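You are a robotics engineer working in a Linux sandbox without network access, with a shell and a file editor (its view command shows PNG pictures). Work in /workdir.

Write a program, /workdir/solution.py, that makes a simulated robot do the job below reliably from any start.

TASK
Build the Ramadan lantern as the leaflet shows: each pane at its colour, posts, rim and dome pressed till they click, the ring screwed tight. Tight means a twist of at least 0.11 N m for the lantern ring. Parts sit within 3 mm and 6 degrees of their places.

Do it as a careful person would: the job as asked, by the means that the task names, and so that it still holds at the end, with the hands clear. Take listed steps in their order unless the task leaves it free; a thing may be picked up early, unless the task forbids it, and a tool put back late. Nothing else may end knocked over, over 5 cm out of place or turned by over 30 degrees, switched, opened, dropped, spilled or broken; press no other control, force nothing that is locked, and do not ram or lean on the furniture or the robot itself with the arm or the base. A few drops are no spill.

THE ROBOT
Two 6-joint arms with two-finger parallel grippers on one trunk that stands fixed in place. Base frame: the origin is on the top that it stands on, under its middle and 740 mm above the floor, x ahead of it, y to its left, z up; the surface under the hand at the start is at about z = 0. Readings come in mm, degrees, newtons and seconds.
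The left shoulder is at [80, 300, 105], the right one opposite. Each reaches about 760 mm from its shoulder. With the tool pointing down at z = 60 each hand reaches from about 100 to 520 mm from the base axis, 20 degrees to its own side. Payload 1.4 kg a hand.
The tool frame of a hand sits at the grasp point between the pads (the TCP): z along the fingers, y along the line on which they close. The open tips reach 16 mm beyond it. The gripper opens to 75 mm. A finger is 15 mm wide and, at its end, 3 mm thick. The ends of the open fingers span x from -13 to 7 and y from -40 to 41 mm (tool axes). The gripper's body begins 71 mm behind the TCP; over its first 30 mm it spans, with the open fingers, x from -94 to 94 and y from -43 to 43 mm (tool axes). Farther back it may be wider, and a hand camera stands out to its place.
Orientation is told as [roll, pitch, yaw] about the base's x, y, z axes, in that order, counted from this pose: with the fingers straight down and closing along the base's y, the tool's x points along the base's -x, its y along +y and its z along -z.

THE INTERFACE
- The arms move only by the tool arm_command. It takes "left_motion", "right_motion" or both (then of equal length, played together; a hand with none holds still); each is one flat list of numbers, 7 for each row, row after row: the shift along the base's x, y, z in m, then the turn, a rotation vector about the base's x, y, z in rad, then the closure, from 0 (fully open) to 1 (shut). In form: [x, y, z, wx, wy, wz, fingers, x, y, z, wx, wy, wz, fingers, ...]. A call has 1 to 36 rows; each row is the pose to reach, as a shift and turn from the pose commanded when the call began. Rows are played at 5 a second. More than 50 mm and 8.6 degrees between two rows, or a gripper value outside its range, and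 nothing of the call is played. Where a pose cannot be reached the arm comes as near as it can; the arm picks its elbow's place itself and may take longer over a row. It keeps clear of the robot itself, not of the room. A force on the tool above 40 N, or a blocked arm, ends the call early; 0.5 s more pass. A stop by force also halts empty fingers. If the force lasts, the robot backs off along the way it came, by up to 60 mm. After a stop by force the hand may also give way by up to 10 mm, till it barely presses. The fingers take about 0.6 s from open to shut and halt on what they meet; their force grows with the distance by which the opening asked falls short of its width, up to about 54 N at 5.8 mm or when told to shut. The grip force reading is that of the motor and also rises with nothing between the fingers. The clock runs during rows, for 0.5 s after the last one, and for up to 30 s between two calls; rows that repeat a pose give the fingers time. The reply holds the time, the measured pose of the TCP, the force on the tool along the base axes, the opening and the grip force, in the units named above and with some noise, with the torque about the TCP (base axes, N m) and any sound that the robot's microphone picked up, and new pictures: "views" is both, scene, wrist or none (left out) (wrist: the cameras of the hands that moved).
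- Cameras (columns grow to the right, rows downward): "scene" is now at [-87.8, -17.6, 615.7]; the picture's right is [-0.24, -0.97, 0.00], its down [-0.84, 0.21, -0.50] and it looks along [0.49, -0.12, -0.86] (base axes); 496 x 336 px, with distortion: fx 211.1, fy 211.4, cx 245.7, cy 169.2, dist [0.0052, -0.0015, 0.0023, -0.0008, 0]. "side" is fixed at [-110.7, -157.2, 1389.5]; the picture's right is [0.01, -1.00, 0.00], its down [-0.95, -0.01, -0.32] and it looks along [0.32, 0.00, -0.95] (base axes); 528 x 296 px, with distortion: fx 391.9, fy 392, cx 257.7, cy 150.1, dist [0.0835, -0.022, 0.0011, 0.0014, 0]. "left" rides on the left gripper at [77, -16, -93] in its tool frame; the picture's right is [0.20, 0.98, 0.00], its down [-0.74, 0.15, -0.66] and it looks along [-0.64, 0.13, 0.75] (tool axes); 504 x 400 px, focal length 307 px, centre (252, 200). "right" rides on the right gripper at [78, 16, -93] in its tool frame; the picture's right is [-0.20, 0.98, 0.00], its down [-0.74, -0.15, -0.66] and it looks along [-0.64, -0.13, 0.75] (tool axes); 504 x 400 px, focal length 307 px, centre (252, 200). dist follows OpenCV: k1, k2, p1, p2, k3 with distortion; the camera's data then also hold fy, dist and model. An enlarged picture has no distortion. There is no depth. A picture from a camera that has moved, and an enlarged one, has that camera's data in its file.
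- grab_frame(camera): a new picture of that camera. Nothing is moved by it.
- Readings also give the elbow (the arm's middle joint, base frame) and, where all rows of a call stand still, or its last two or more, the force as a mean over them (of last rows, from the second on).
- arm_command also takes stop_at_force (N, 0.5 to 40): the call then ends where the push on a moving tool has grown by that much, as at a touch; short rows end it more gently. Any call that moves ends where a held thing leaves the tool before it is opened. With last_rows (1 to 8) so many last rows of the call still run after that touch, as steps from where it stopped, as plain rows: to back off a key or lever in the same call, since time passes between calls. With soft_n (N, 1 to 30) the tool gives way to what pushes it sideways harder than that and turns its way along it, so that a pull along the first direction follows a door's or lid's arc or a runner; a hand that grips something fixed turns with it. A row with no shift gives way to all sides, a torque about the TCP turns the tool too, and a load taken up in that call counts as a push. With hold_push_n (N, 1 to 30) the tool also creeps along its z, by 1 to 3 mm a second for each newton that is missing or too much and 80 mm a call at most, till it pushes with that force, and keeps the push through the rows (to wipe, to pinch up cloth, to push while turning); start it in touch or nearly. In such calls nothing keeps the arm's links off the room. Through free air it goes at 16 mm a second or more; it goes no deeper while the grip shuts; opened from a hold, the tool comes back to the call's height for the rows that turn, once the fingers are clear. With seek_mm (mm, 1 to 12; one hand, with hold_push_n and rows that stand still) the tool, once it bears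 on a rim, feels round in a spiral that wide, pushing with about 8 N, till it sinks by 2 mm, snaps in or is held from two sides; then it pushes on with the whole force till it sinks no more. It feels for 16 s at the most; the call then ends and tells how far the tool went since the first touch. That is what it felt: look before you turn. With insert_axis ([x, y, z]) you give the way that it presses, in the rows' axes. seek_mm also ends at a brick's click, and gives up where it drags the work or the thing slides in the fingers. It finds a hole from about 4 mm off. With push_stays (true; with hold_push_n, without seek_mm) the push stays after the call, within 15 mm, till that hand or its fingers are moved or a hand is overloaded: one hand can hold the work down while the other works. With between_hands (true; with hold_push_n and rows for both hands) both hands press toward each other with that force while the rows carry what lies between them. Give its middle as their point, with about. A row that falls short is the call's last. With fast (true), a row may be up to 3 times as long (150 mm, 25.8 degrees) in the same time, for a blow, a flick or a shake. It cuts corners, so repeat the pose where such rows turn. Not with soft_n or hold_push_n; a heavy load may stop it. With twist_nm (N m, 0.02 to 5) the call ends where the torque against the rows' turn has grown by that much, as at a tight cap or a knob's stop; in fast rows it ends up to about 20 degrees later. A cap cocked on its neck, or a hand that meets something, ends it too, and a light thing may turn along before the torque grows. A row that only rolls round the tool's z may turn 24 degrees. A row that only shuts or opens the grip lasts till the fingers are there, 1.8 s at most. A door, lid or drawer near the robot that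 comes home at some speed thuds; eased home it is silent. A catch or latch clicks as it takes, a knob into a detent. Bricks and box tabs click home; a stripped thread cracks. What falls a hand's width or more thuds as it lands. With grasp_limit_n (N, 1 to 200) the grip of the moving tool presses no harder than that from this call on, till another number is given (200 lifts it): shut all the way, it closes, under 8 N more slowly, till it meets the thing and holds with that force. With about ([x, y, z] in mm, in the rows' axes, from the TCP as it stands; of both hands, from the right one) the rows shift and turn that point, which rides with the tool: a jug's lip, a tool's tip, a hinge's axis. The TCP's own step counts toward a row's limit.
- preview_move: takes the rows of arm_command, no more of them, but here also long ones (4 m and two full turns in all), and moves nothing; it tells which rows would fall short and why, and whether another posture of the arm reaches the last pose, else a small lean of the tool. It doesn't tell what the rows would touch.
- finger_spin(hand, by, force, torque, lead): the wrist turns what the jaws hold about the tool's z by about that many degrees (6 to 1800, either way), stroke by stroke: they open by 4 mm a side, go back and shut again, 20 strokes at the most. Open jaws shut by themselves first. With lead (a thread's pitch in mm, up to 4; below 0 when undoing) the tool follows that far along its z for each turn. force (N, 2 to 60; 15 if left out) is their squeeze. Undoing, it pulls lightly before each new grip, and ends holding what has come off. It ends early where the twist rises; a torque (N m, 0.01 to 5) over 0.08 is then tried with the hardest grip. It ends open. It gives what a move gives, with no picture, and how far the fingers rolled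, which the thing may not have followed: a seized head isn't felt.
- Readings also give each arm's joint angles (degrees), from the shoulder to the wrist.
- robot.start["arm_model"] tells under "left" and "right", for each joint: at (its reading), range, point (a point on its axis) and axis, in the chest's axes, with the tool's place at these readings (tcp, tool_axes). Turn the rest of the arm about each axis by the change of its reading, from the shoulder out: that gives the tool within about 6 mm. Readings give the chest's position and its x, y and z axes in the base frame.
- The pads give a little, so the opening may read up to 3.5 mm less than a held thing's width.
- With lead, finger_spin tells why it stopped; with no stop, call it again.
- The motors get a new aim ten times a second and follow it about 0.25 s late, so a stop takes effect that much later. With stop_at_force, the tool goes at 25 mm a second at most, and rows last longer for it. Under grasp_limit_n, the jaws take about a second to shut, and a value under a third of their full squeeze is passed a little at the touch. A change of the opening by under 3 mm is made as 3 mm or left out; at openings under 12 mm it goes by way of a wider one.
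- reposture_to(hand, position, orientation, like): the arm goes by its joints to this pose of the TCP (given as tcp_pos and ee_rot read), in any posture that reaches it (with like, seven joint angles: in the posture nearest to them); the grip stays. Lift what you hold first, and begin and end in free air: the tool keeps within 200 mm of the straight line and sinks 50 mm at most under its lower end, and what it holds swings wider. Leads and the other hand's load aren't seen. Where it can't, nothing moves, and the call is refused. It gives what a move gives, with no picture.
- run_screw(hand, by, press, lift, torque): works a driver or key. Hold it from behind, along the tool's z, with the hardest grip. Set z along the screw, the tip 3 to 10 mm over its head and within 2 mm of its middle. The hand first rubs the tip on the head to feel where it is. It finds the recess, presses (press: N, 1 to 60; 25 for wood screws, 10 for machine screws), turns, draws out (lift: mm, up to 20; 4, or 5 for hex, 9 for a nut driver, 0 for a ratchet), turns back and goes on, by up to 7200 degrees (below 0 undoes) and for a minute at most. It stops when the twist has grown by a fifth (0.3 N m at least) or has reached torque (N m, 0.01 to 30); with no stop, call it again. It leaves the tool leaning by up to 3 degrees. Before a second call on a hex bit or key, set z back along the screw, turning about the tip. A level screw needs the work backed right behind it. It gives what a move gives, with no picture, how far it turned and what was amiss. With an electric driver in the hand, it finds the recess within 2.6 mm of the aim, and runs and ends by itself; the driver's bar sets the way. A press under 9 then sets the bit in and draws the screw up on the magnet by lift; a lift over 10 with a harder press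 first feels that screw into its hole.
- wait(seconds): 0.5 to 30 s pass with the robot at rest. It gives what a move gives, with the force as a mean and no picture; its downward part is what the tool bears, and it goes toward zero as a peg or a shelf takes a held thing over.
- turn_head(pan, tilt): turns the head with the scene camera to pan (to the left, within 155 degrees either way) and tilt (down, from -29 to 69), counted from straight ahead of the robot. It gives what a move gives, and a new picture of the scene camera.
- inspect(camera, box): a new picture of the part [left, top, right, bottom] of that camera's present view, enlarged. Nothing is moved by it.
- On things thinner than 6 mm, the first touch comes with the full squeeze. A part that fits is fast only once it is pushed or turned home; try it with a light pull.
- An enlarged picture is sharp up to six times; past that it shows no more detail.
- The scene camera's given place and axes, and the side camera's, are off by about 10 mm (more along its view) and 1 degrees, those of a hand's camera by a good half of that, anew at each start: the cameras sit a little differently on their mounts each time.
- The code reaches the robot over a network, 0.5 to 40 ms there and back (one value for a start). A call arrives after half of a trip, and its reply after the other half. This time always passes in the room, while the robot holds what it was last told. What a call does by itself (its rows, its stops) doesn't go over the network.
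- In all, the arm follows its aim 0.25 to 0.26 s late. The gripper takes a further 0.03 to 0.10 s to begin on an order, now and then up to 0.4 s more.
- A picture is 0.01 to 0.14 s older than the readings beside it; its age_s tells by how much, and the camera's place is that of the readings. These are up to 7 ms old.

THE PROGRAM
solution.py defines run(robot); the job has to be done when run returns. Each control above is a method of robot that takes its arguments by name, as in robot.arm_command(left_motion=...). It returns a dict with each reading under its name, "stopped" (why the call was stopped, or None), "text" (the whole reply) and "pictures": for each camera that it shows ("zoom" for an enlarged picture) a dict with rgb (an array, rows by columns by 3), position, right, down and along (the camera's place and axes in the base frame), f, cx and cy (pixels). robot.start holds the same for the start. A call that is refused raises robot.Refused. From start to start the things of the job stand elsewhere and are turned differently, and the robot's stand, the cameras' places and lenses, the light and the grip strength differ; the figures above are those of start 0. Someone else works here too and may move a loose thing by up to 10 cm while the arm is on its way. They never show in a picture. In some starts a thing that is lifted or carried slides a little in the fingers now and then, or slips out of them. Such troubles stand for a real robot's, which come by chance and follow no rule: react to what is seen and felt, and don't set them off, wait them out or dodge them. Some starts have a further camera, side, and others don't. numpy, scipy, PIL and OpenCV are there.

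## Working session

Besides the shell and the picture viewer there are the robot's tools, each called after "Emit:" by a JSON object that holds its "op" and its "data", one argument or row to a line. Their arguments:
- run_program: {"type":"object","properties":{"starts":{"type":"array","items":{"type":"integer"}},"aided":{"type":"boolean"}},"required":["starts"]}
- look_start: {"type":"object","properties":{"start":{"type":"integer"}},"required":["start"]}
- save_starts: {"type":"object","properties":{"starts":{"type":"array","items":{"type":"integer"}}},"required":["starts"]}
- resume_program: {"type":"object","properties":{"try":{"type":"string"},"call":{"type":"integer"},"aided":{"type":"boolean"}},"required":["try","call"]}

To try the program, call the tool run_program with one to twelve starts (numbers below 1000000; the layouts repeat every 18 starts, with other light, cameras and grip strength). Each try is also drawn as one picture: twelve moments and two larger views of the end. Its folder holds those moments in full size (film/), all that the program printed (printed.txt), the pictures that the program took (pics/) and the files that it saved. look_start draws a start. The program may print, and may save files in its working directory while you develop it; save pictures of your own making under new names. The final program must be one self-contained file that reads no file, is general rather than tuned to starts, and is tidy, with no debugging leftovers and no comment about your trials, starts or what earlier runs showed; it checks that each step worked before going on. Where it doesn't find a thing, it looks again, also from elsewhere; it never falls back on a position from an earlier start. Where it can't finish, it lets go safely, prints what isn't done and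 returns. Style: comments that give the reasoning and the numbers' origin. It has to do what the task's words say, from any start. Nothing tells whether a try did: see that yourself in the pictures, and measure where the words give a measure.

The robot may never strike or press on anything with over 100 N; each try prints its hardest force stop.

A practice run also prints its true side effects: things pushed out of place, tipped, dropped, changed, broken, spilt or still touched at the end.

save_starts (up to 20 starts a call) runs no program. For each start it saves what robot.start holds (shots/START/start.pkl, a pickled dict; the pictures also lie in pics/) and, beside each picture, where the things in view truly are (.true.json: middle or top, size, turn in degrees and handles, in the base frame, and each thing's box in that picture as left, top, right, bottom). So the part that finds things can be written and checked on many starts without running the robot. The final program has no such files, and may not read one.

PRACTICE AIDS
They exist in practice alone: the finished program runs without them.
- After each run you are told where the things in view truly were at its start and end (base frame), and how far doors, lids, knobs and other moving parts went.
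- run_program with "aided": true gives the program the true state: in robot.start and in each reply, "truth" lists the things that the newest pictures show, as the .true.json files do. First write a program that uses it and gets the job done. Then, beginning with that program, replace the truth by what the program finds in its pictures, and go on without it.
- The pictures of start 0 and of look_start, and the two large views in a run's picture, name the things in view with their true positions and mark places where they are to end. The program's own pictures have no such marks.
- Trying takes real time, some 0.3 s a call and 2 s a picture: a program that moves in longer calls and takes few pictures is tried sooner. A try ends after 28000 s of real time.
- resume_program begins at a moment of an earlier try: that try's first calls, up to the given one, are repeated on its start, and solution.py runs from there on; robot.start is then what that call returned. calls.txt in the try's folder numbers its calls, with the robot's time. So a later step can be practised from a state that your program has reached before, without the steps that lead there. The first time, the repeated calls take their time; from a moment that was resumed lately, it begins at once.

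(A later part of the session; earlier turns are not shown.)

```bash
cd /workdir && cat dev/parts.py dev/room.py dev/arm.py
```

```text
# ---------------------------------------------------------------- the lantern's parts
# All sizes (mm) were measured in enlarged pictures of the parts. Each part's origin is the middle of its
# underside, and the corners of the six-sided ones lie on its x axis.

COLOURS = ('red', 'green', 'blue')
BASE_TOP, BASE_SIDE, WELL_FLOOR, WELL_SIDE = 30.4, 61.2, 16.3, 11.6     # the well is the candle's socket
SLOT_OUT, PIN_OUT, PIN_TOP = 48.9, 56.4, 38.0
PANE_HEIGHT, POST_HEIGHT, POST_PIN = 102.0, 90.0, 8.0
RIM_PLATE, COLLAR_TOP, COLLAR_OUT = 6.0, 16.0, 36.0
KNOB_TOP, STUD_TOP, CROWN_HEIGHT = 76.5, 98.0, 12.0
RING_LOOP = 32.4
RACK_PLACES = np.arange(100, -101, -40)
RACK_FLOOR = 5.0


def base_model(marks=()):
    model = [Piece('gold', lathe([(77, 0), (77, 5.8), (72.7, 16.4)], 6)),
             Piece('gold', lathe([(70.7, 16.4), (70.7, BASE_TOP)], 6))]
    for k, colour in enumerate(marks):
        model += [Piece(colour, block((52.85, 61.5), (-18, 18), (30.7,)), Z).placed(rz(60 * k + 30)),
                  Piece(colour, block((61.5,), (-18, 18), (18.6, 30.7)), X).placed(rz(60 * k + 30))]
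    return model


def pane_model(colour):
    return [Piece(colour, block((-21, 21), (-2, 2), (0, PANE_HEIGHT)))]


def six_walls(outer, inner, bottom, top):
    return [Piece('gold', np.vstack([circle(r, z, 6, 60 * k)[:2] for r in (outer, inner) for z in (bottom, top)]))
            for k in range(6)]


def dome_model():
    profile = np.array([(49.2, 12), (52.4, 18), (48.2, 32.6), (33.5, 48.4), (13.5, 61)])
    model = [Piece('gold', lathe([(49.2, 0), profile[0]], 6)), Piece('gold', lathe(profile, 6)),
             Piece('gold', lathe([(11.9, 61), (11.9, KNOB_TOP)])),
             Piece('gold', lathe([(2.8, KNOB_TOP), (2.8, STUD_TOP - 1), (1.8, STUD_TOP)], 16))]
    for band, size in ((1, 4.1), (2, 3.0)):     # a dark dot sits in the middle of each face of two bands
        low, high = (np.array([r * math.sqrt(0.75), 0, z]) for r, z in profile[band:band + 2])
        axes = np.array([Y, unit(high - low), np.cross(Y, unit(high - low))])
        dot = Piece('gap', circle(size, 0.3, 12) @ axes + (low + high) / 2, axes[2])
        model += [dot.placed(rz(30 + 60 * k)) for k in range(6)]
    return model


def ring_model():
    tube = apply(shifted(15.8) @ rx(90), circle(2.9, 0, 12))
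    arc = Piece('gold', np.vstack([tube, apply(rz(15), tube)]))
    nut = [Piece('gold', lathe([(11.2, 0), (11.2, 11.4), (4, 17.4)], 24)),
           Piece('gold face', circle(11.1, 0), -Z), Piece('bore', circle(3.4, 0, 16), -Z)]
    return nut + [arc.placed(shifted(z=RING_LOOP) @ rx(90) @ rz(15 * k)) for k in range(24)]


POST = [Piece('brass', lathe([(5.5, 0), (5.5, POST_HEIGHT)], 24)),
        Piece('brass', lathe([(2.3, POST_HEIGHT), (2.3, 95.5), (0.8, POST_HEIGHT + POST_PIN)], 12))]
CANDLE = [Piece('wax', lathe([(11, 0), (11, 53)])), Piece('white', circle(11, 53), Z)]
RIM = six_walls(69.25, 40.25, 0, RIM_PLATE) + six_walls(42.8, 40.25, RIM_PLATE, COLLAR_TOP)
CROWN = [Piece('teal', lathe([(12.7, 0), (17, 4.5), (17, CROWN_HEIGHT)]), rough=True),
         Piece('teal face', circle(17, CROWN_HEIGHT), Z), Piece('bore', circle(3.4, CROWN_HEIGHT, 16), Z)]
PANE_RACK = [Piece('wood', block((-32, 32), (-116.5, 116.5), (0, 22)))]
POST_RACK = [Piece('wood', block((-23.7, 23.7), (-118, 118), (0, 27.7)))]


# ---------------------------------------------------------------- things, and keeping clear of them

class Trouble(Exception):
    """A step has not worked."""


class Stopped(Trouble):
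    """A move has ended early."""


class Thing:
    """Something in the room: its model, its pose T (None while unknown) and how unsure that is (mm)."""

    def __init__(self, name, model, T=None, slack=0.0, turns=1):
        self.name, self.model, self.T, self.slack = name, model, T, slack
        self.alike = rz(np.arange(turns) * 360.0 / turns)       # the turns that leave it looking the same
        self.holder = self.seat = None      # the rack or the base that it stands in, and its pose there
        self.lumps = [q for q in model if q.normal is None]
        self.points = np.vstack([q.points for q in self.lumps])
        self.middle = (self.points.min(0) + self.points.max(0)) / 2

    def skin(self):
        """Points about 8 mm apart on its edges, which stand for it while it is carried."""
        ends = np.vstack([q.points[ConvexHull(q.points).simplices[:, :2]] for q in self.lumps])
        s = np.linspace(0, 1, 15)[:, None, None]
        points = (s * ends[:, 0] + (1 - s) * ends[:, 1]).reshape(-1, 3)
        return points[np.unique(np.round(points / 8), axis=0, return_index=True)[1]]

    def narrow(self, gaps, centres, radii):
        """Lower the gaps of these balls (centres 3 x n) where this thing is nearer than all before it."""
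        local = self.T[:3, :3].T @ (centres - self.T[:3, 3:])
        near = np.flatnonzero(box_gap(local, self.points) - radii - self.slack < gaps)
        if len(near):
            local = local[:, near]
            gaps[near] = np.minimum(gaps[near], np.min([q.gap(local) for q in self.lumps], 0) - radii[near] - self.slack)


def arms_apart(arm, postures, enough=60.0):
    """For each posture, the least gap (mm) between the two arms."""
    centres, radii = arm_balls(arm.hand, postures, arm.width, arm.load())
    gaps = np.full(centres.shape[:2], enough)
    radii = np.broadcast_to(radii * 1.15 + arm.slack + 10, gaps.shape)
    others, sizes = arm.other.balls()
    cloud = np.r_[others - sizes[:, None], others + sizes[:, None]]
    near = box_gap(centres.reshape(-1, 3).T, cloud).reshape(gaps.shape) - radii < enough
    if near.any():
        gaps[near] = np.minimum((cdist(others, centres[near]) - sizes[:, None]).min(0) - radii[near], enough)
    return gaps.min(1)


def clearance(arm, postures, opening=None, ignore=(), loaded=True, alone=False, enough=45.0):
    """For each posture, the least gap (mm) between this arm, with what it holds, and everything else."""
    centres, radii = arm_balls(arm.hand, postures, arm.width if opening is None else opening, arm.load() if loaded else None)
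    count, hand = len(centres), slice(ARM_BALLS, None)
    gaps = np.full(centres.shape[:2], enough)
    # The robot itself refuses poses in which the hand folds to within about 20 mm of its own shoulder.
    for k in range(TRUNK_BALLS):
        apart = np.sqrt(np.sum((centres[:, hand] - centres[:, k, None]) ** 2, 2))
        gaps[:, hand] = np.minimum(gaps[:, hand], apart - radii[hand] - radii[k] - 15)
    radii = radii * 1.15 + arm.slack        # the bigger a piece of the arm, the less exactly it is known
    gaps[:, hand] = np.minimum(gaps[:, hand], centres[:, hand, 2] - radii[hand] - arm.cell.floor)
    gaps, centres, radii = gaps.ravel(), centres.reshape(-1, 3).T.copy(), np.tile(radii, count)
    for thing in arm.cell.obstacles():
        if thing not in ignore:
            thing.narrow(gaps, centres, radii)
    return np.minimum(gaps.reshape(count, -1).min(1), enough if alone else arms_apart(arm, postures))


def stride(hand, postures):
    """Length of each step along these postures: that of the TCP, or of a point 300 mm from the turning axis."""
    T = fk(hand, postures)
    cos = (np.einsum('nij,nij->n', T[1:, :3, :3], T[:-1, :3, :3]) - 1) / 2
    return np.maximum(np.linalg.norm(np.diff(T[:, :3, 3], axis=0), axis=1), 300 * np.arccos(np.clip(cos, -1, 1)))


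def leg(hand, a, b, step):
    """Postures from a to b, about step mm apart, and how far along each lies."""
    length = stride(hand, np.linspace(a, b, 7)).sum()
    n = int(length / step) + 2
    return np.linspace(a, b, n), np.linspace(0, length, n)


def route(arm, goal, wanted=22.0):
    """Postures through which the arm gets to the goal, keeping the wanted gap (mm) except near its two ends.

    If the straight way in joint angles is blocked, the shortest way over a cloud of free postures is taken."""
    ends = np.array([arm.joints, goal])
    room = np.minimum(clearance(arm, ends), wanted) - 1.5

    def free(a, b):
        postures, _ = leg(arm.hand, a, b, 10.0)
        away = np.abs(postures[:, None] - ends).max(2)
        return np.all(clearance(arm, postures) > np.minimum((room + 1.2 * away).min(1), wanted))

    if free(*ends):
        return ends
    chance = np.random.default_rng(0)
    for count in (80, 240, 500):
        near = fk(arm.hand, ends[np.arange(count) % 2])
        near[:, :3, 3] += chance.normal((-15, 0, 50), (35, 35, 40), (count, 3)) * chance.uniform(0.3, 1.5, (count, 1))
        near = ik(arm.hand, near)
        between = ends[0] + chance.uniform(0, 1, (count, 1)) * (ends[1] - ends[0]) \
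            + chance.normal((0, -12, -5, -8, 0, 0), (15, 15, 15, 20, 12, 15), (count, 6))
        nodes = np.vstack([near, between])
        nodes = nodes[arm.margin(nodes) > 3]
        nodes = np.vstack([ends, nodes[clearance(arm, nodes) > wanted + 3]])
        length = cdist(nodes * [3, 3, 3, 2, 2, 1], nodes * [3, 3, 3, 2, 2, 1]) + 25
        length[0, 1] = length[1, 0] = np.inf
        known = set()
        for _ in range(300):
            total, before = dijkstra(length, indices=0, return_predecessors=True)
            if np.isinf(total[1]):
                break
            way = [1]
            while way[0]:
                way.insert(0, before[way[0]])
            for i, j in zip(way, way[1:]):
                if (i, j) not in known and not free(nodes[i], nodes[j]):
                    length[i, j] = length[j, i] = np.inf
                    break
                known.add((i, j))
            else:
                return nodes[way]
    if wanted > 8:
        return route(arm, goal, wanted / 2)
    raise Trouble('the %s arm finds no free way' % arm.hand)


def viewpoints(arm, target, distances, count=500, turns=70.0, tilts=(0, 55)):
    """Free postures in which this hand's camera has the target in the clear upper part of its picture."""
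    chance = np.random.default_rng(1)
    toward = heading(target[:2] - (60, 300 * SIDE[arm.hand]))
    T = rz(toward + chance.uniform(-turns, turns, count)) @ ry(-chance.uniform(*tilts, count)) \
        @ rx(chance.uniform(-0.3, 0.3, count) * turns) @ DOWN
    ahead = apply(arm.mount, chance.uniform(*distances, (count, 1)) * unit((0, -0.3, 1)))
    T[:, :3, 3] = target - np.einsum('nij,nj->ni', T[:, :3, :3], ahead)
    postures = ik(arm.hand, T)
    postures = postures[arm.margin(postures) > 5]
    return postures[clearance(arm, postures) > 12] if len(postures) else postures


# ---------------------------------------------------------------- driving a soft arm
# Both figures were read off the arm: the stiffness from how far it trails under a known push, the
# friction from how far a command has to reverse before a joint follows.

STIFFNESS = np.array([80.0, 80, 80, 10, 10, 10])        # N m per rad
FRICTION = np.array([0.3, 0.5, 0.55, 0.45, 0.42, 0.35])     # degrees
# What is wrong with an arm's readings, as first guess and spread: each joint's offset and play
# (degrees), its flex (degrees per N m), and the camera's seat (mm, degrees).
ERRORS = np.r_[[0.0] * 6, [0.13] * 6, [0, 0.07, 0.03, 0.4, 0.6, 0], [0.0] * 6]
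SPREAD = np.r_[[1.5] * 3, [3.0] * 3, [0.08] * 6, [0.01, 0.04, 0.04, 0.2, 0.2, 0.2], [6.0] * 3, [1.0] * 3]
MASSES = ((1, 1.2, (0, 0, 170)), (2, 0.9, (-50, 0, 140)), (3, 0.45, (0, 0, 60)), (5, 0.9, (-35, 0, -110)))


def torques(hand, q, link, point, force):
    """The torque (N m) at each joint from a force (N) on a point of this link."""
    frames = links(hand, q)
    at = frames[link] @ np.r_[point, 1.0]
    return np.stack([np.sum(f[..., :3, axis] * np.cross(at[..., :3] - f[..., :3, 3], force), -1) * (j <= link)
                     for j, (f, axis) in enumerate(zip(frames[:5] + frames[4:5], (2, 1, 1, 1, 0, 2)))], -1) / 1000


def weight_torques(hand, q):
    return sum(torques(hand, q, link, point, -9.81 * mass * Z) for link, mass, point in MASSES)


def misreading(errors, lag, load):
    """True minus read joint angles; lag (-1 to 1) tells to which side each joint's play is taken up."""
    return errors[:6] - errors[6:12] * lag + errors[12:18] * load


def camera_pose(pic):
    return pose(Rot.from_matrix(np.array([pic['right'], pic['down'], pic['along']]).T).as_matrix(), pic['position'])


class Arm:
    """One arm. All poses and joint angles that go in or come out are true ones, not readings."""

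    def __init__(self, cell, hand):
        self.cell, self.hand, self.other = cell, hand, None
        self.errors, self.slack = ERRORS.copy(), 20.0
        self.lag, self.side, self.sag, self.free_sag = np.zeros((4, 6))
        self.closure, self.held, self.grip, self.push = 0.0, None, None, np.zeros(6)
        self.take(cell.robot.start)
        self.aim = fk(hand, self.q)
        self.mount = inv(self.aim) @ camera_pose(cell.robot.start['pictures'][hand])

    def take(self, reply):
        roll, pitch, yaw = reply[self.hand + '_ee_rot']
        self.q = ik(self.hand, shifted(*reply[self.hand + '_tcp_pos']) @ rz(yaw) @ ry(pitch) @ rx(roll) @ DOWN)
        self.width = float(reply[self.hand + '_width'])

    @property
    def joints(self):
        return self.q + misreading(self.errors, self.lag, weight_torques(self.hand, self.q) - self.push)

    @property
    def T(self):
        return fk(self.hand, self.joints)

    def camera(self, joints, errors=None):
        return fk(self.hand, joints) @ self.mount @ small((self.errors if errors is None else errors)[18:])

    def margin(self, joints):
        return margin(joints - self.errors[:6])

    def load(self):
        return np.c_[apply(self.grip, self.held.skin), np.zeros(len(self.held.skin))] if self.held else None

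    def balls(self):
        centres, radii = arm_balls(self.hand, self.joints, self.width, self.load())
        return centres[0], radii + self.slack

    def torques(self, wrench, point=(0, 0, 0)):
        """The joint torques that put this force (N) and moment (N m), in base axes, on a point of the tool."""
        force, moment = np.asarray(wrench[:3], float), np.asarray(wrench[3:], float)
        moment = moment + np.cross(self.T[:3, :3] @ point, force) / 1000
        return np.r_[force / 1000, moment] @ jacobian(self.hand, self.joints)

    def wrench(self, point=(0, 0, 0)):
        """The force and moment that the joints' springs now put on a point of the tool, beyond their friction."""
        lead = ik(self.hand, self.aim) - self.q - self.sag - FRICTION * self.side
        return np.linalg.solve(np.array([self.torques(w, point) for w in np.eye(6)]).T, np.radians(lead) * STIFFNESS)

    def relax(self, rows=4):
        """Take the push off, where the tool stands."""
        self.follow([self.joints] * rows, push=np.linspace(self.push, 0 * self.push, rows + 1)[1:], touching=True, rest=2)

    def follow(self, path, push=0.0, rest=2, touching=False, leeway=0.8, **options):
        """Play a path of postures, one to a row.

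        The command runs ahead of each joint by its friction and by the sag that was last seen in free air.
        push holds joint torques to exert, for all rows or for each: it is asked for as a lead on the springs."""
        path = np.atleast_2d(path)
        push = np.broadcast_to(push, path.shape)
        sides = [self.side]
        for step in np.diff(np.vstack([self.joints, path]), axis=0):
            sides.append(np.clip(sides[-1] + step / 0.08, -1, 1))
        sides = np.array(sides[1:])
        reads = path - misreading(self.errors, sides, weight_torques(self.hand, path) - push)
        orders = reads + FRICTION * sides + self.sag + np.degrees(push / STIFFNESS)
        orders = np.clip(orders, LIMITS[:, 0] + 0.5, LIMITS[:, 1] - 0.5)
        rows = [ik(self.hand, self.aim)]
        for order in orders:
            parts = int(stride(self.hand, np.array([rows[-1], order]))[0] / 40) + 1
            rows += list(np.linspace(rows[-1], order, parts + 1)[1:])
        rows = fk(self.hand, np.array(rows[1:] + rows[-1:] * rest))
        before = self.q
        for batch in np.array_split(rows, math.ceil(len(rows) / 36)):
            motion = [float(x) for T in batch for x in
                      (*(T[:3, 3] - self.aim[:3, 3]) / 1000, *turn_between(self.aim, T), self.closure)]
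            reply = self.cell.call('arm_command', **{self.hand + '_motion': motion}, **options)
            self.aim = batch[-1]
            if reply['stopped'] or 'out of reach' in reply['text']:
                # The command has been cut back to somewhere unknown. The force reading tells how far it leads.
                wrench = -np.r_[reply[self.hand + '_contact_force'], reply[self.hand + '_ft_torque']]
                lead = np.degrees(self.torques(wrench) / STIFFNESS) * (not reply['stopped'])
                self.aim, self.push = fk(self.hand, self.q + lead), np.zeros(6)
                raise Stopped('the %s arm fell short: %s' % (self.hand, reply['stopped'] or 'out of reach'))
        # The motors went along the plan, bent so that it ends where they were read; the play trails them.
        went = reads + (self.q - reads[-1]) * np.linspace(0, 1, len(reads) + 1)[1:, None]
        for step in np.diff(np.vstack([before, went]), axis=0):
            self.lag = np.clip(self.lag + step / np.maximum(self.errors[6:12], 0.03), -1, 1)
        self.side, self.push = sides[-1], push[-1]
        if not touching:
            self.sag = np.clip(orders[-1] - self.q - FRICTION * self.side, self.free_sag - leeway, self.free_sag + leeway)

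    def travel(self, goal, parking=False):
        """Go to a posture or pose by a free way, slowly where it is tight and at the way's corners."""
        goal = goal if goal.ndim == 1 else ik(self.hand, goal)
        if self.margin(goal) < 0:
            raise Trouble('the %s arm cannot reach its goal' % self.hand)
        if arms_apart(self, np.linspace(self.joints, goal, 8)[1:]).min() < 30 and not parking:
            self.other.park()
        way, path = route(self, goal), []
        for a, b in zip(way, way[1:]):
            postures, along = leg(self.hand, a, b, 6.0)
            speed = np.minimum(0.6 * clearance(self, postures), 0.7 * np.minimum(along, along[-1] - along))
            rows = np.r_[0, np.cumsum(np.diff(along) / np.clip(speed[1:] + 5, 6, 36))]
            share = np.interp(np.linspace(0, rows[-1], int(rows[-1]) + 2)[1:], rows, np.linspace(0, 1, len(rows)))
            path += list(a + share[:, None] * (b - a))
        self.follow(path, leeway=3.0)
        self.free_sag = self.sag

    def park(self):
        """Go high above this arm's own side of the table, out of the other's way."""
        home = ik(self.hand, shifted(230, 300 * SIDE[self.hand], 240) @ ry(-25) @ DOWN)
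        if np.abs(self.joints - home).max() > 5:
            self.travel(home, parking=True)

    def line(self, *goals, step=5.0, push=0.0, **options):
        """Move the tool straight from pose to pose, so many mm to a row, while the push changes evenly."""
        poses = [self.T]
        for goal in goals:
            start = poses[-1]
            shift, spin = goal[:3, 3] - start[:3, 3], turn_between(start, goal)
            n = int(max(norm(shift), 100 * norm(spin)) / step) + 1
            poses += [pose(turn(spin * k / n) @ start[:3, :3], start[:3, 3] + shift * k / n) for k in range(1, n + 1)]
        path = ik(self.hand, np.array(poses[1:]))
        if self.margin(path).min() < -2:
            raise Trouble('the %s arm cannot follow a straight line there' % self.hand)
        self.follow(path, np.linspace(self.push, np.broadcast_to(push, 6), len(path) + 1)[1:], **options)

    def settle(self, goal, point=(0, 0, 0), within=0.8, tries=3):
        """Correct in free air until this point of the tool is where the goal pose has it."""
        for _ in range(tries):
            if norm(apply(self.T, point) - apply(goal, point)) < within:
                break
            self.line(goal)

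    def fingers(self, opening, **options):
        """Set the opening (mm; 0 is the full squeeze) while the arm's command stays as it is."""
        self.closure = float(np.clip(1 - opening / FULL_OPENING, 0, 1))
        motion = [0.0] * 6 + [self.closure]
        self.cell.call('arm_command', **{self.hand + '_motion': motion}, **options)     # the row waits for the fingers
```

```bash
cd /workdir && cat dev/cell.py dev/skills.py
```

```text
# ---------------------------------------------------------------- the robot as a whole, and its calibration

MAST = [Piece(None, lathe([(45, 0), (45, 25)], 8), rough=True), Piece(None, block((-22, 22), (-22, 22), (0, 700)), rough=True)]


class Cell:
    """The robot, what it knows of the room, and the pictures by which it has measured its own errors."""

    def __init__(self, robot):
        self.robot, self.things = robot, [Thing('mast', MAST, shifted(-10), 5.0)]
        self.arms = {hand: Arm(self, hand) for hand in SIDE}
        self.left, self.right = self.arms.values()
        self.left.other, self.right.other = self.right, self.left
        self.lens = dict(robot.start['pictures'])
        self.base = Thing('base', base_model(), turns=6)
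        self.things.append(self.base)
        self.floor = 100.0      # until the table has been searched, the hands stay above anything on it
        self.head_error, self.sightings, self.marks = np.zeros(6), [], []
        self.heard = ''

    def obstacles(self):
        return [t for t in self.things if t.T is not None and t not in (self.left.held, self.right.held)]

    def parts_in(self, holder):
        return [t for t in self.things if t.holder is holder]

    def put(self, thing, T):
        """Note where a thing is; what stands in it goes with it."""
        thing.T, thing.slack = T, 0.0
        for part in self.parts_in(thing):
            part.T = T @ part.seat

    def set_in(self, part, holder, seat):
        part.holder, part.seat, part.T = holder, seat, holder.T @ seat

    def whole(self, thing):
        """The model of a thing with all that stands in it."""
        return thing.model + [q.placed(part.seat) for part in self.parts_in(thing) for q in part.model]

    def call(self, control, **arguments):
        try:
            reply = getattr(self.robot, control)(**arguments)
        except self.robot.Refused as refusal:
            raise Trouble('%s was refused: %s' % (control, refusal))
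        self.heard += str(reply.get('heard', ''))
        if 'left_tcp_pos' in reply:
            for arm in self.arms.values():
                arm.take(reply)
                if arm.held:
                    arm.held.T = arm.T @ arm.grip
        return reply

    def camera(self, name):
        if name == 'scene':
            return camera_pose(self.lens[name]) @ small(self.head_error)
        return self.arms[name].camera(self.arms[name].joints)

    def look(self, name, points=None, border=8.0, box=None):
        """A picture from this camera, enlarged (up to six times) so that it just shows the points."""
        lens = self.lens[name]
        size = np.array(lens['rgb'].shape[1::-1])
        if points is not None:
            d = apply(inv(self.camera(name)), points)
            depth = np.maximum(d[:, 2:], 30.0)
            low = np.clip((lens['f'] * (d[:, :2] - border) / depth).min(0) + (lens['cx'], lens['cy']), 0, size)
            high = np.clip((lens['f'] * (d[:, :2] + border) / depth).max(0) + (lens['cx'], lens['cy']), 0, size)
            half = size * np.clip(((high - low) / size).max(), 1 / 6, 1) / 2
            middle = np.clip((low + high) / 2, half, size - half)
            box = np.r_[middle - half, middle + half]
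        box = [int(round(x)) for x in ((0, 0, *size) if box is None else box)]
        pic = self.call('inspect', camera=name, box=box)['pictures']['zoom']
        if name != 'scene':     # the camera's place has more digits than the tool's reading
            arm = self.arms[name]
            arm.q = ik(name, camera_pose(pic) @ inv(arm.mount))
            if arm.held:
                arm.held.T = arm.T @ arm.grip
        blockers = [b for a in self.arms.values()
                    for b in arm_blockers(a.hand, a.joints, a.width)[-1 if a.hand == name else 0:]]
        view = View(pic, self.camera(name), blockers)
        view.name = name
        view.readings = None if name == 'scene' else (arm.q, arm.lag, weight_torques(name, arm.q) - arm.push)
        return view

    def posed(self, name, readings, errors):
        """Where a camera was at these readings, if the robot has these errors."""
        if name == 'scene':
            return camera_pose(self.lens[name]) @ small(errors[name])
        q, lag, load = readings
        return self.arms[name].camera(q + misreading(errors[name], lag, load), errors[name])

    def sight(self, view, found, mark):
        """Keep a fitted pose for the calibration: that of a numbered flat thing, or (None) of the hand's own fingers."""
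        floor = np.r_[[0.3] * 3, [0.001] * 3]
        weights = np.linalg.cholesky(np.linalg.inv(0.3 * found.cov + np.diag(floor ** 2))).T
        self.sightings.append((view.name, view.readings, inv(view.T) @ found.T, weights, mark))

    def calibrate(self):
        """Find the errors of both arms and the head, and the marks' places, that agree best with all sightings."""
        def unpack(x):
            return {'left': x[:24], 'right': x[24:48], 'scene': x[48:54]}, x[54:].reshape(-1, 3)

        def misfit(x, sighting):
            errors, marks = unpack(x)
            name, readings, seen, weights, mark = sighting
            if mark is None:
                off = inv(self.arms[name].mount @ small(errors[name][18:]) @ seen)
            else:
                off = inv(self.posed(name, readings, errors) @ seen) @ shifted(*marks[mark][:2]) @ rz(marks[mark][2])
            return weights @ (sixes(off) * np.r_[1, 1, 1, np.radians([1, 1, 1])])

        x = np.r_[self.left.errors, self.right.errors, self.head_error, np.ravel(self.marks)]
        guess = np.r_[ERRORS, ERRORS, np.zeros(6), x[54:]]
        spread = np.r_[SPREAD, SPREAD, 8, 8, 15, 1, 1, 1, np.full(len(x) - 54, 1e3)]
        own = {'left': range(24), 'right': range(24, 48), 'scene': range(48, 54)}
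        for _ in range(3):
            H, g = np.diag(spread ** -2.0), (guess - x) / spread ** 2
            for sighting in self.sightings:
                mark = sighting[-1]
                used = [*own[sighting[0]], *([] if mark is None else range(54 + 3 * mark, 57 + 3 * mark))]
                r = misfit(x, sighting)
                J = np.array([misfit(x + 1e-3 * np.eye(len(x))[k], sighting) - r for k in used]).T / 1e-3
                trust = 1 / (1 + r @ r / 100) if len(self.sightings) > 8 else 1.0
                H[np.ix_(used, used)] += trust * J.T @ J
                g[used] -= trust * J.T @ r
            x = x + np.linalg.solve(H, g)
        errors, marks = unpack(x)
        self.left.errors, self.right.errors, self.head_error, self.marks = *errors.values(), list(marks)
        return [norm(misfit(x, sighting)) for sighting in self.sightings]


def measure_fingers(cell, arm):
    """See where the open fingers are in the hand's own camera, which ties that camera to the fingertips."""
    view = cell.look(arm.hand, box=(126, 60, 378, 260))
    view.blockers = []
    model = hand_model(round(arm.width))
    found = fit([view], model, arm.T, 6, 0.5, search=16, reach=5)
    found = fit([view], model, found.T, 3, 0.5)
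    if found.good(0.7):
        cell.sight(view, found, None)
    return found.good(0.7)


def calibrate_arm(cell, arm, base, count):
    """Look at the base from postures as unlike as possible, and learn the arm's errors as the views come in."""
    visited, seen, fingers = [arm.joints], 0, False
    for _ in range(2 * count):
        choices = viewpoints(arm, apply(base.T, (0, 0, 20)), (190, 400))
        if seen >= count or not len(choices):
            break
        unlike = cdist(choices, visited).min(1)
        visited.append(choices[np.argmax(unlike) if seen else np.argmin(np.abs(unlike - 30))])
        arm.travel(visited[-1])
        fingers = fingers or measure_fingers(cell, arm)
        doubt = 45.0 if seen < 3 else 15.0
        view = cell.look(arm.hand, apply(base.T, base.points), doubt)
        found = fit([view], base.model, base.T, doubt, doubt / 7, search=doubt, reach=7)
        found = fit([view], base.model, found.T, 10, 3)
        if found.good(0.55, 80):
            seen += 1
            cell.sight(view, found, len(cell.marks) - 1)
            cell.calibrate()
            base.T = shifted(*cell.marks[-1][:2]) @ rz(cell.marks[-1][2])
        note('calib', arm.hand, arm.joints, found.share, found.count, cell.marks[-1], view=view, items=[(base.model, found.T)])
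    if seen < 3 or not fingers:
        raise Trouble('the %s hand cannot be calibrated' % arm.hand)
    arm.slack = 0.0


# ---------------------------------------------------------------- looking at a part, taking it, bringing it in

def others(cell, *things):
    """What may stand in the way of a look at these things."""
    return [(t.model, t.T) for t in cell.things if t.T is not None and t not in things and t.lumps[0].colour]


def lantern_model(cell, parts):
    """The base with these built-in parts. Panes and candle stand loosely, so nothing is measured by them."""
    model = list(cell.base.model)
    for part in parts:
        for q in part.model:
            colour = 'gold' if q.colour == 'brass' else q.colour
            model.append(Piece(colour, q.points, q.normal, q.rough or colour in COLOURS + ('wax', 'white')).placed(part.seat))
    return model


def lantern_body(cell, without=None):
    parts = [part for part in cell.parts_in(cell.base) if part is not without]
    return Body(lantern_model(cell, parts), cell.base.T, (3, 3, 2), (0.6, 0.6, 1.2), blockers=others(cell, cell.base, *parts))


def see(arm, thing, search=12.0, shift=(10, 10, 2), tilt=(0.7, 0.7, 10)):
    """Look at a thing with this hand's camera and, if it is about where it was, put its pose right."""
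    cell = arm.cell
    model, blockers = cell.whole(thing), others(cell, thing, *cell.parts_in(thing))
    view = cell.look(arm.hand, apply(thing.T, np.vstack([q.points for q in model])), search + 6)
    found = fit([view], model, thing.T, shift, tilt, search, pose(p=thing.T[:3, 3]), blockers)
    note('see', thing.name, found.T, sixes(inv(thing.T) @ found.T), found.share, found.count, view=view, items=[(model, found.T)], blockers=blockers)
    if found.good(0.45):
        cell.put(thing, found.T)
    return found.good(0.45)


def look_over(arm, thing, distances, **doubt):
    """Go to the nearest posture that shows the whole thing from above and aslant, and put its pose right."""
    target = apply(thing.T, thing.middle)
    choices = viewpoints(arm, target, distances, turns=45, tilts=(0, 35))
    if not len(choices):
        raise Trouble('the %s arm cannot look at the %s' % (arm.hand, thing.name))
    arm.travel(choices[np.argmin(np.linalg.norm(choices - arm.joints, axis=1))])
    return see(arm, thing, **doubt)


def held_at(point, tilt, pad=(2, 0, 8)):
    """Tool poses that point along a part's x, tilted so far, and have this point of it on this spot of the pads."""
    return shifted(*point) @ ry(-np.asarray(tilt, float)) @ DOWN @ shifted(*-np.array(pad, float))


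def ease(arm, poses, opening, ignore):
    """How comfortably the empty arm takes each of these tool poses: joint range to spare plus room."""
    postures = ik(arm.hand, poses)
    spare = arm.margin(postures)
    score = np.full(spare.shape, -np.inf)
    if np.any(spare > 2):
        room = clearance(arm, postures[spare > 2], opening, ignore, loaded=False, alone=True)
        score[spare > 2] = np.where(room > 0, np.minimum(spare[spare > 2], 14) + np.minimum(room, 12), -np.inf)
    return score


def approach(T, distance):
    """The tool pose so far before a grasp: between straight up and straight back along the fingers."""
    away = np.asarray(Z - 0.6 * T[..., :3, 2])
    out = np.array(T)
    out[..., :3, 3] += distance * away / np.linalg.norm(away, axis=-1, keepdims=True)
    return out


def choose_grasp(arms, part, grasps, costs, opening, lift, goals, hover):
    """The arm, the turn of the part and the grasp with which both taking it and setting it down are easiest.

    Returns the arm, the part's pose so turned, and the tool's pose on the part."""
    best = (-np.inf,)
    for arm in arms:
        take = (part.T @ part.alike)[:, None] @ grasps
        take = np.min([ease(arm, T, opening, [part]) for T in (take, approach(take, 40), shifted(z=lift) @ take)], 0)
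        usable = np.isfinite(take).any(0)
        leave = goals[:, None] @ grasps[usable]
        leave = np.min([ease(arm, T, opening, [part]) for T in (leave, shifted(z=hover) @ leave)], 0)
        # Other things being equal, the wrist is best left unrolled.
        roll = np.abs(ik(arm.hand, (part.T @ part.alike)[:, None] @ grasps[usable])[..., 5])
        score = take[:, usable] + leave.max(0) - costs[usable] - 0.03 * roll
        if score.size and score.max() > best[0]:
            i, j = np.unravel_index(np.argmax(score), score.shape)
            best = (score.max(), arm, part.T @ part.alike[i], grasps[usable][j])
    if len(best) == 1:
        raise Trouble('no hand can take the %s and bring it to its place' % part.name)
    note('grasp', part.name, best[0], best[1].hand, best[3])
    return best[1:]


def easiest(arm, goals, hover, opening):
    """Of the poses that are all the same for the held part, the one that the arm reaches best."""
    tools = goals @ inv(arm.grip)
    score = np.min([ease(arm, T, opening, [arm.held]) for T in (tools, shifted(z=hover) @ tools)], 0)
    if np.isinf(score.max()):
        raise Trouble('the %s cannot be brought to its place as it is held' % arm.held.name)
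    return np.argmax(score - 0.03 * np.abs(ik(arm.hand, tools)[:, 5]))


def take(arm, part, grasp, opening, width, lift, bear=0.0, **doubt):
    """Come up to a part, looking at it on the way, close on it and lift it."""
    arm.closure = 1 - opening / FULL_OPENING
    arm.travel(approach(part.T @ grasp, 40))
    if not see(arm, part, **doubt):
        raise Trouble('the %s is not where it was' % part.name)
    arm.line(approach(part.T @ grasp, 14))
    see(arm, part, **{**doubt, 'search': 0})
    if bear:
        arm.settle(shifted(z=9) @ part.T @ grasp, (2, 0, 16))
        arm.line(shifted(z=-bear) @ part.T @ grasp, step=3, touching=True)
    else:
        arm.settle(part.T @ grasp, (2, 0, 8), 1.5, 2)
    before = inv(arm.T) @ part.T
    note('at grasp', sixes(inv(part.T @ grasp) @ arm.T))
    arm.fingers(0)
    note('closed', arm.width, DBG['last'][arm.hand + '_gripper_force'])
    if not max(width - 5.0, 1.0) < arm.width < width + 2.5:
        arm.fingers(opening)
        arm.line(approach(arm.T, 40))
        raise Trouble('the fingers missed the %s' % part.name)
    # The pads have centred the part between them and turned it flat against them.
    meant = inv(grasp)
    off = sixes(before @ grasp)
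    part.holder = None
    arm.held, arm.grip = part, small(off * [1, 0, 1, 0, 1, 0]) @ meant
    arm.line(shifted(z=lift) @ arm.T)
    note('lifted', arm.width)


def facing(camera, target):
    return angle(target - camera[:3, 3], camera[:3, :3] @ (0, -0.2, 1)) < 25


def watch(arm, target):
    """See to it that a second camera has this spot in view, past the lantern and across the holding hand's own view.

    That is the head's or the other hand's where they are, if they will do; else the other hand goes to a better place."""
    cell, other = arm.cell, arm.other
    choices = np.vstack([other.joints, other.joints, viewpoints(other, target, (190, 330), 1200, 80, (15, 75))])
    blockers = others(cell, arm.held) + arm_blockers(arm.hand, arm.joints, arm.width)
    spots, own = target + np.vstack([circle(7, 2, 6), circle(7, 18, 6)]), unit((target - cell.camera(arm.hand)[:3, 3])[:2])
    cameras = other.camera(choices)
    cameras[0] = cell.camera('scene')
    sight = target - cameras[:, :3, 3]
    sight /= np.linalg.norm(sight, axis=1, keepdims=True)
    score = np.abs(sight[:, 0] * own[1] - sight[:, 1] * own[0]) - np.abs(sight[:, 2] + 0.5) \
        - 0.003 * np.linalg.norm(choices - other.joints, axis=1) + 0.02 * np.minimum(arms_apart(other, choices), 50)
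    score[:2] += 0.5, 0.3 if facing(cameras[1], target) else -9
    shortlist = np.union1d(np.argsort(-score)[:60], [0, 1])
    shown = np.array([1 - hidden(T[:3, 3], spots, blockers).mean() for T in cameras[shortlist]])
    for best in shortlist[np.argsort(-score[shortlist] - 2.5 * shown)[:3]]:
        note('watch', best, len(choices), sight[best], score[best], shown[list(shortlist).index(best)])
        try:
            return best < 2 or other.travel(choices[best], parking=True)
        except Trouble:
            pass


def measure(arm, part, search=0.0):
    """See the part and the lantern in the same pictures, so that no error of the arm comes between them.

    One camera tells little of a slide along its line of sight, so all three look. Returns the part's fit."""
    cell = arm.cell
    lantern, loose = lantern_body(cell, part), 2.0 if search else 1.0
    around = apply(cell.base.T, np.vstack([q.points for q in lantern.model if not q.rough]))
    points = np.vstack([apply(part.T, part.points), around[around[:, 2] > part.T[2, 3] - 125]])
    near = cell.look(arm.hand, points)
    if part is arm.held:
        body = Body(part.model, part.T, loose * np.array([1.3, 0.4, 1.3]), loose * np.array([0.5, 1.3, 0.5]),
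                    arm.T @ shifted(2, 0, 8), others(cell, part))
    else:
        fit_together([(near, lantern, None)], 8)
        cell.put(cell.base, lantern.T)
        lantern, body = lantern_body(cell, part), Body(part.model, part.T, (1, 1, 3), (1.5, 1.5, 6), blockers=others(cell, part))
    sights = [(near, lantern, None), (near, body, None)]
    for name in ['scene'] + [arm.other.hand] * facing(cell.camera(arm.other.hand), points.mean(0)):
        far, seen = cell.look(name, points), lantern_body(cell, part)
        fit_together([(far, seen, None)], 8)
        note('  far', name, seen.x[:3], seen.share, seen.count)
        if seen.good(0.5, 50):
            far.place(inv(seen.motion) @ far.T)
            sights.append((far, body, lantern))
    fit_together(sights, search)
    note('lantern', lantern.x[:3], np.degrees(lantern.x[3:]), lantern.share, lantern.count)
    note('held', body.x[:3], np.degrees(body.x[3:]), body.share, body.count, 'rel', inv(lantern.T) @ body.T)
    for v, _, _ in sights[2:]: v.place(lantern.motion @ v.T)
    cell.put(cell.base, lantern.T)
    for v, _, _ in sights[1:]: note('  ', view=v, items=[(part.model, body.T, others(cell, part)), (lantern.model, lantern.T, lantern.blockers)])
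    if body.good(0.3) and part is arm.held:
        part.T, arm.grip = body.T, inv(arm.T) @ body.T
    return body


def tool_for(arm, place):
    """The tool pose that has the held part at this pose on the base."""
    return arm.cell.base.T @ place @ inv(arm.grip)


def offset(arm, place):
    """Shift (mm) and turn (degrees) of the held part from this pose on the base."""
    return sixes(inv(arm.cell.base.T @ place) @ arm.T @ arm.grip)


def let_go(arm, opening):
    part = arm.held
    arm.held = None
    arm.fingers(opening)
    arm.line(approach(arm.T, 35))
    return part
```

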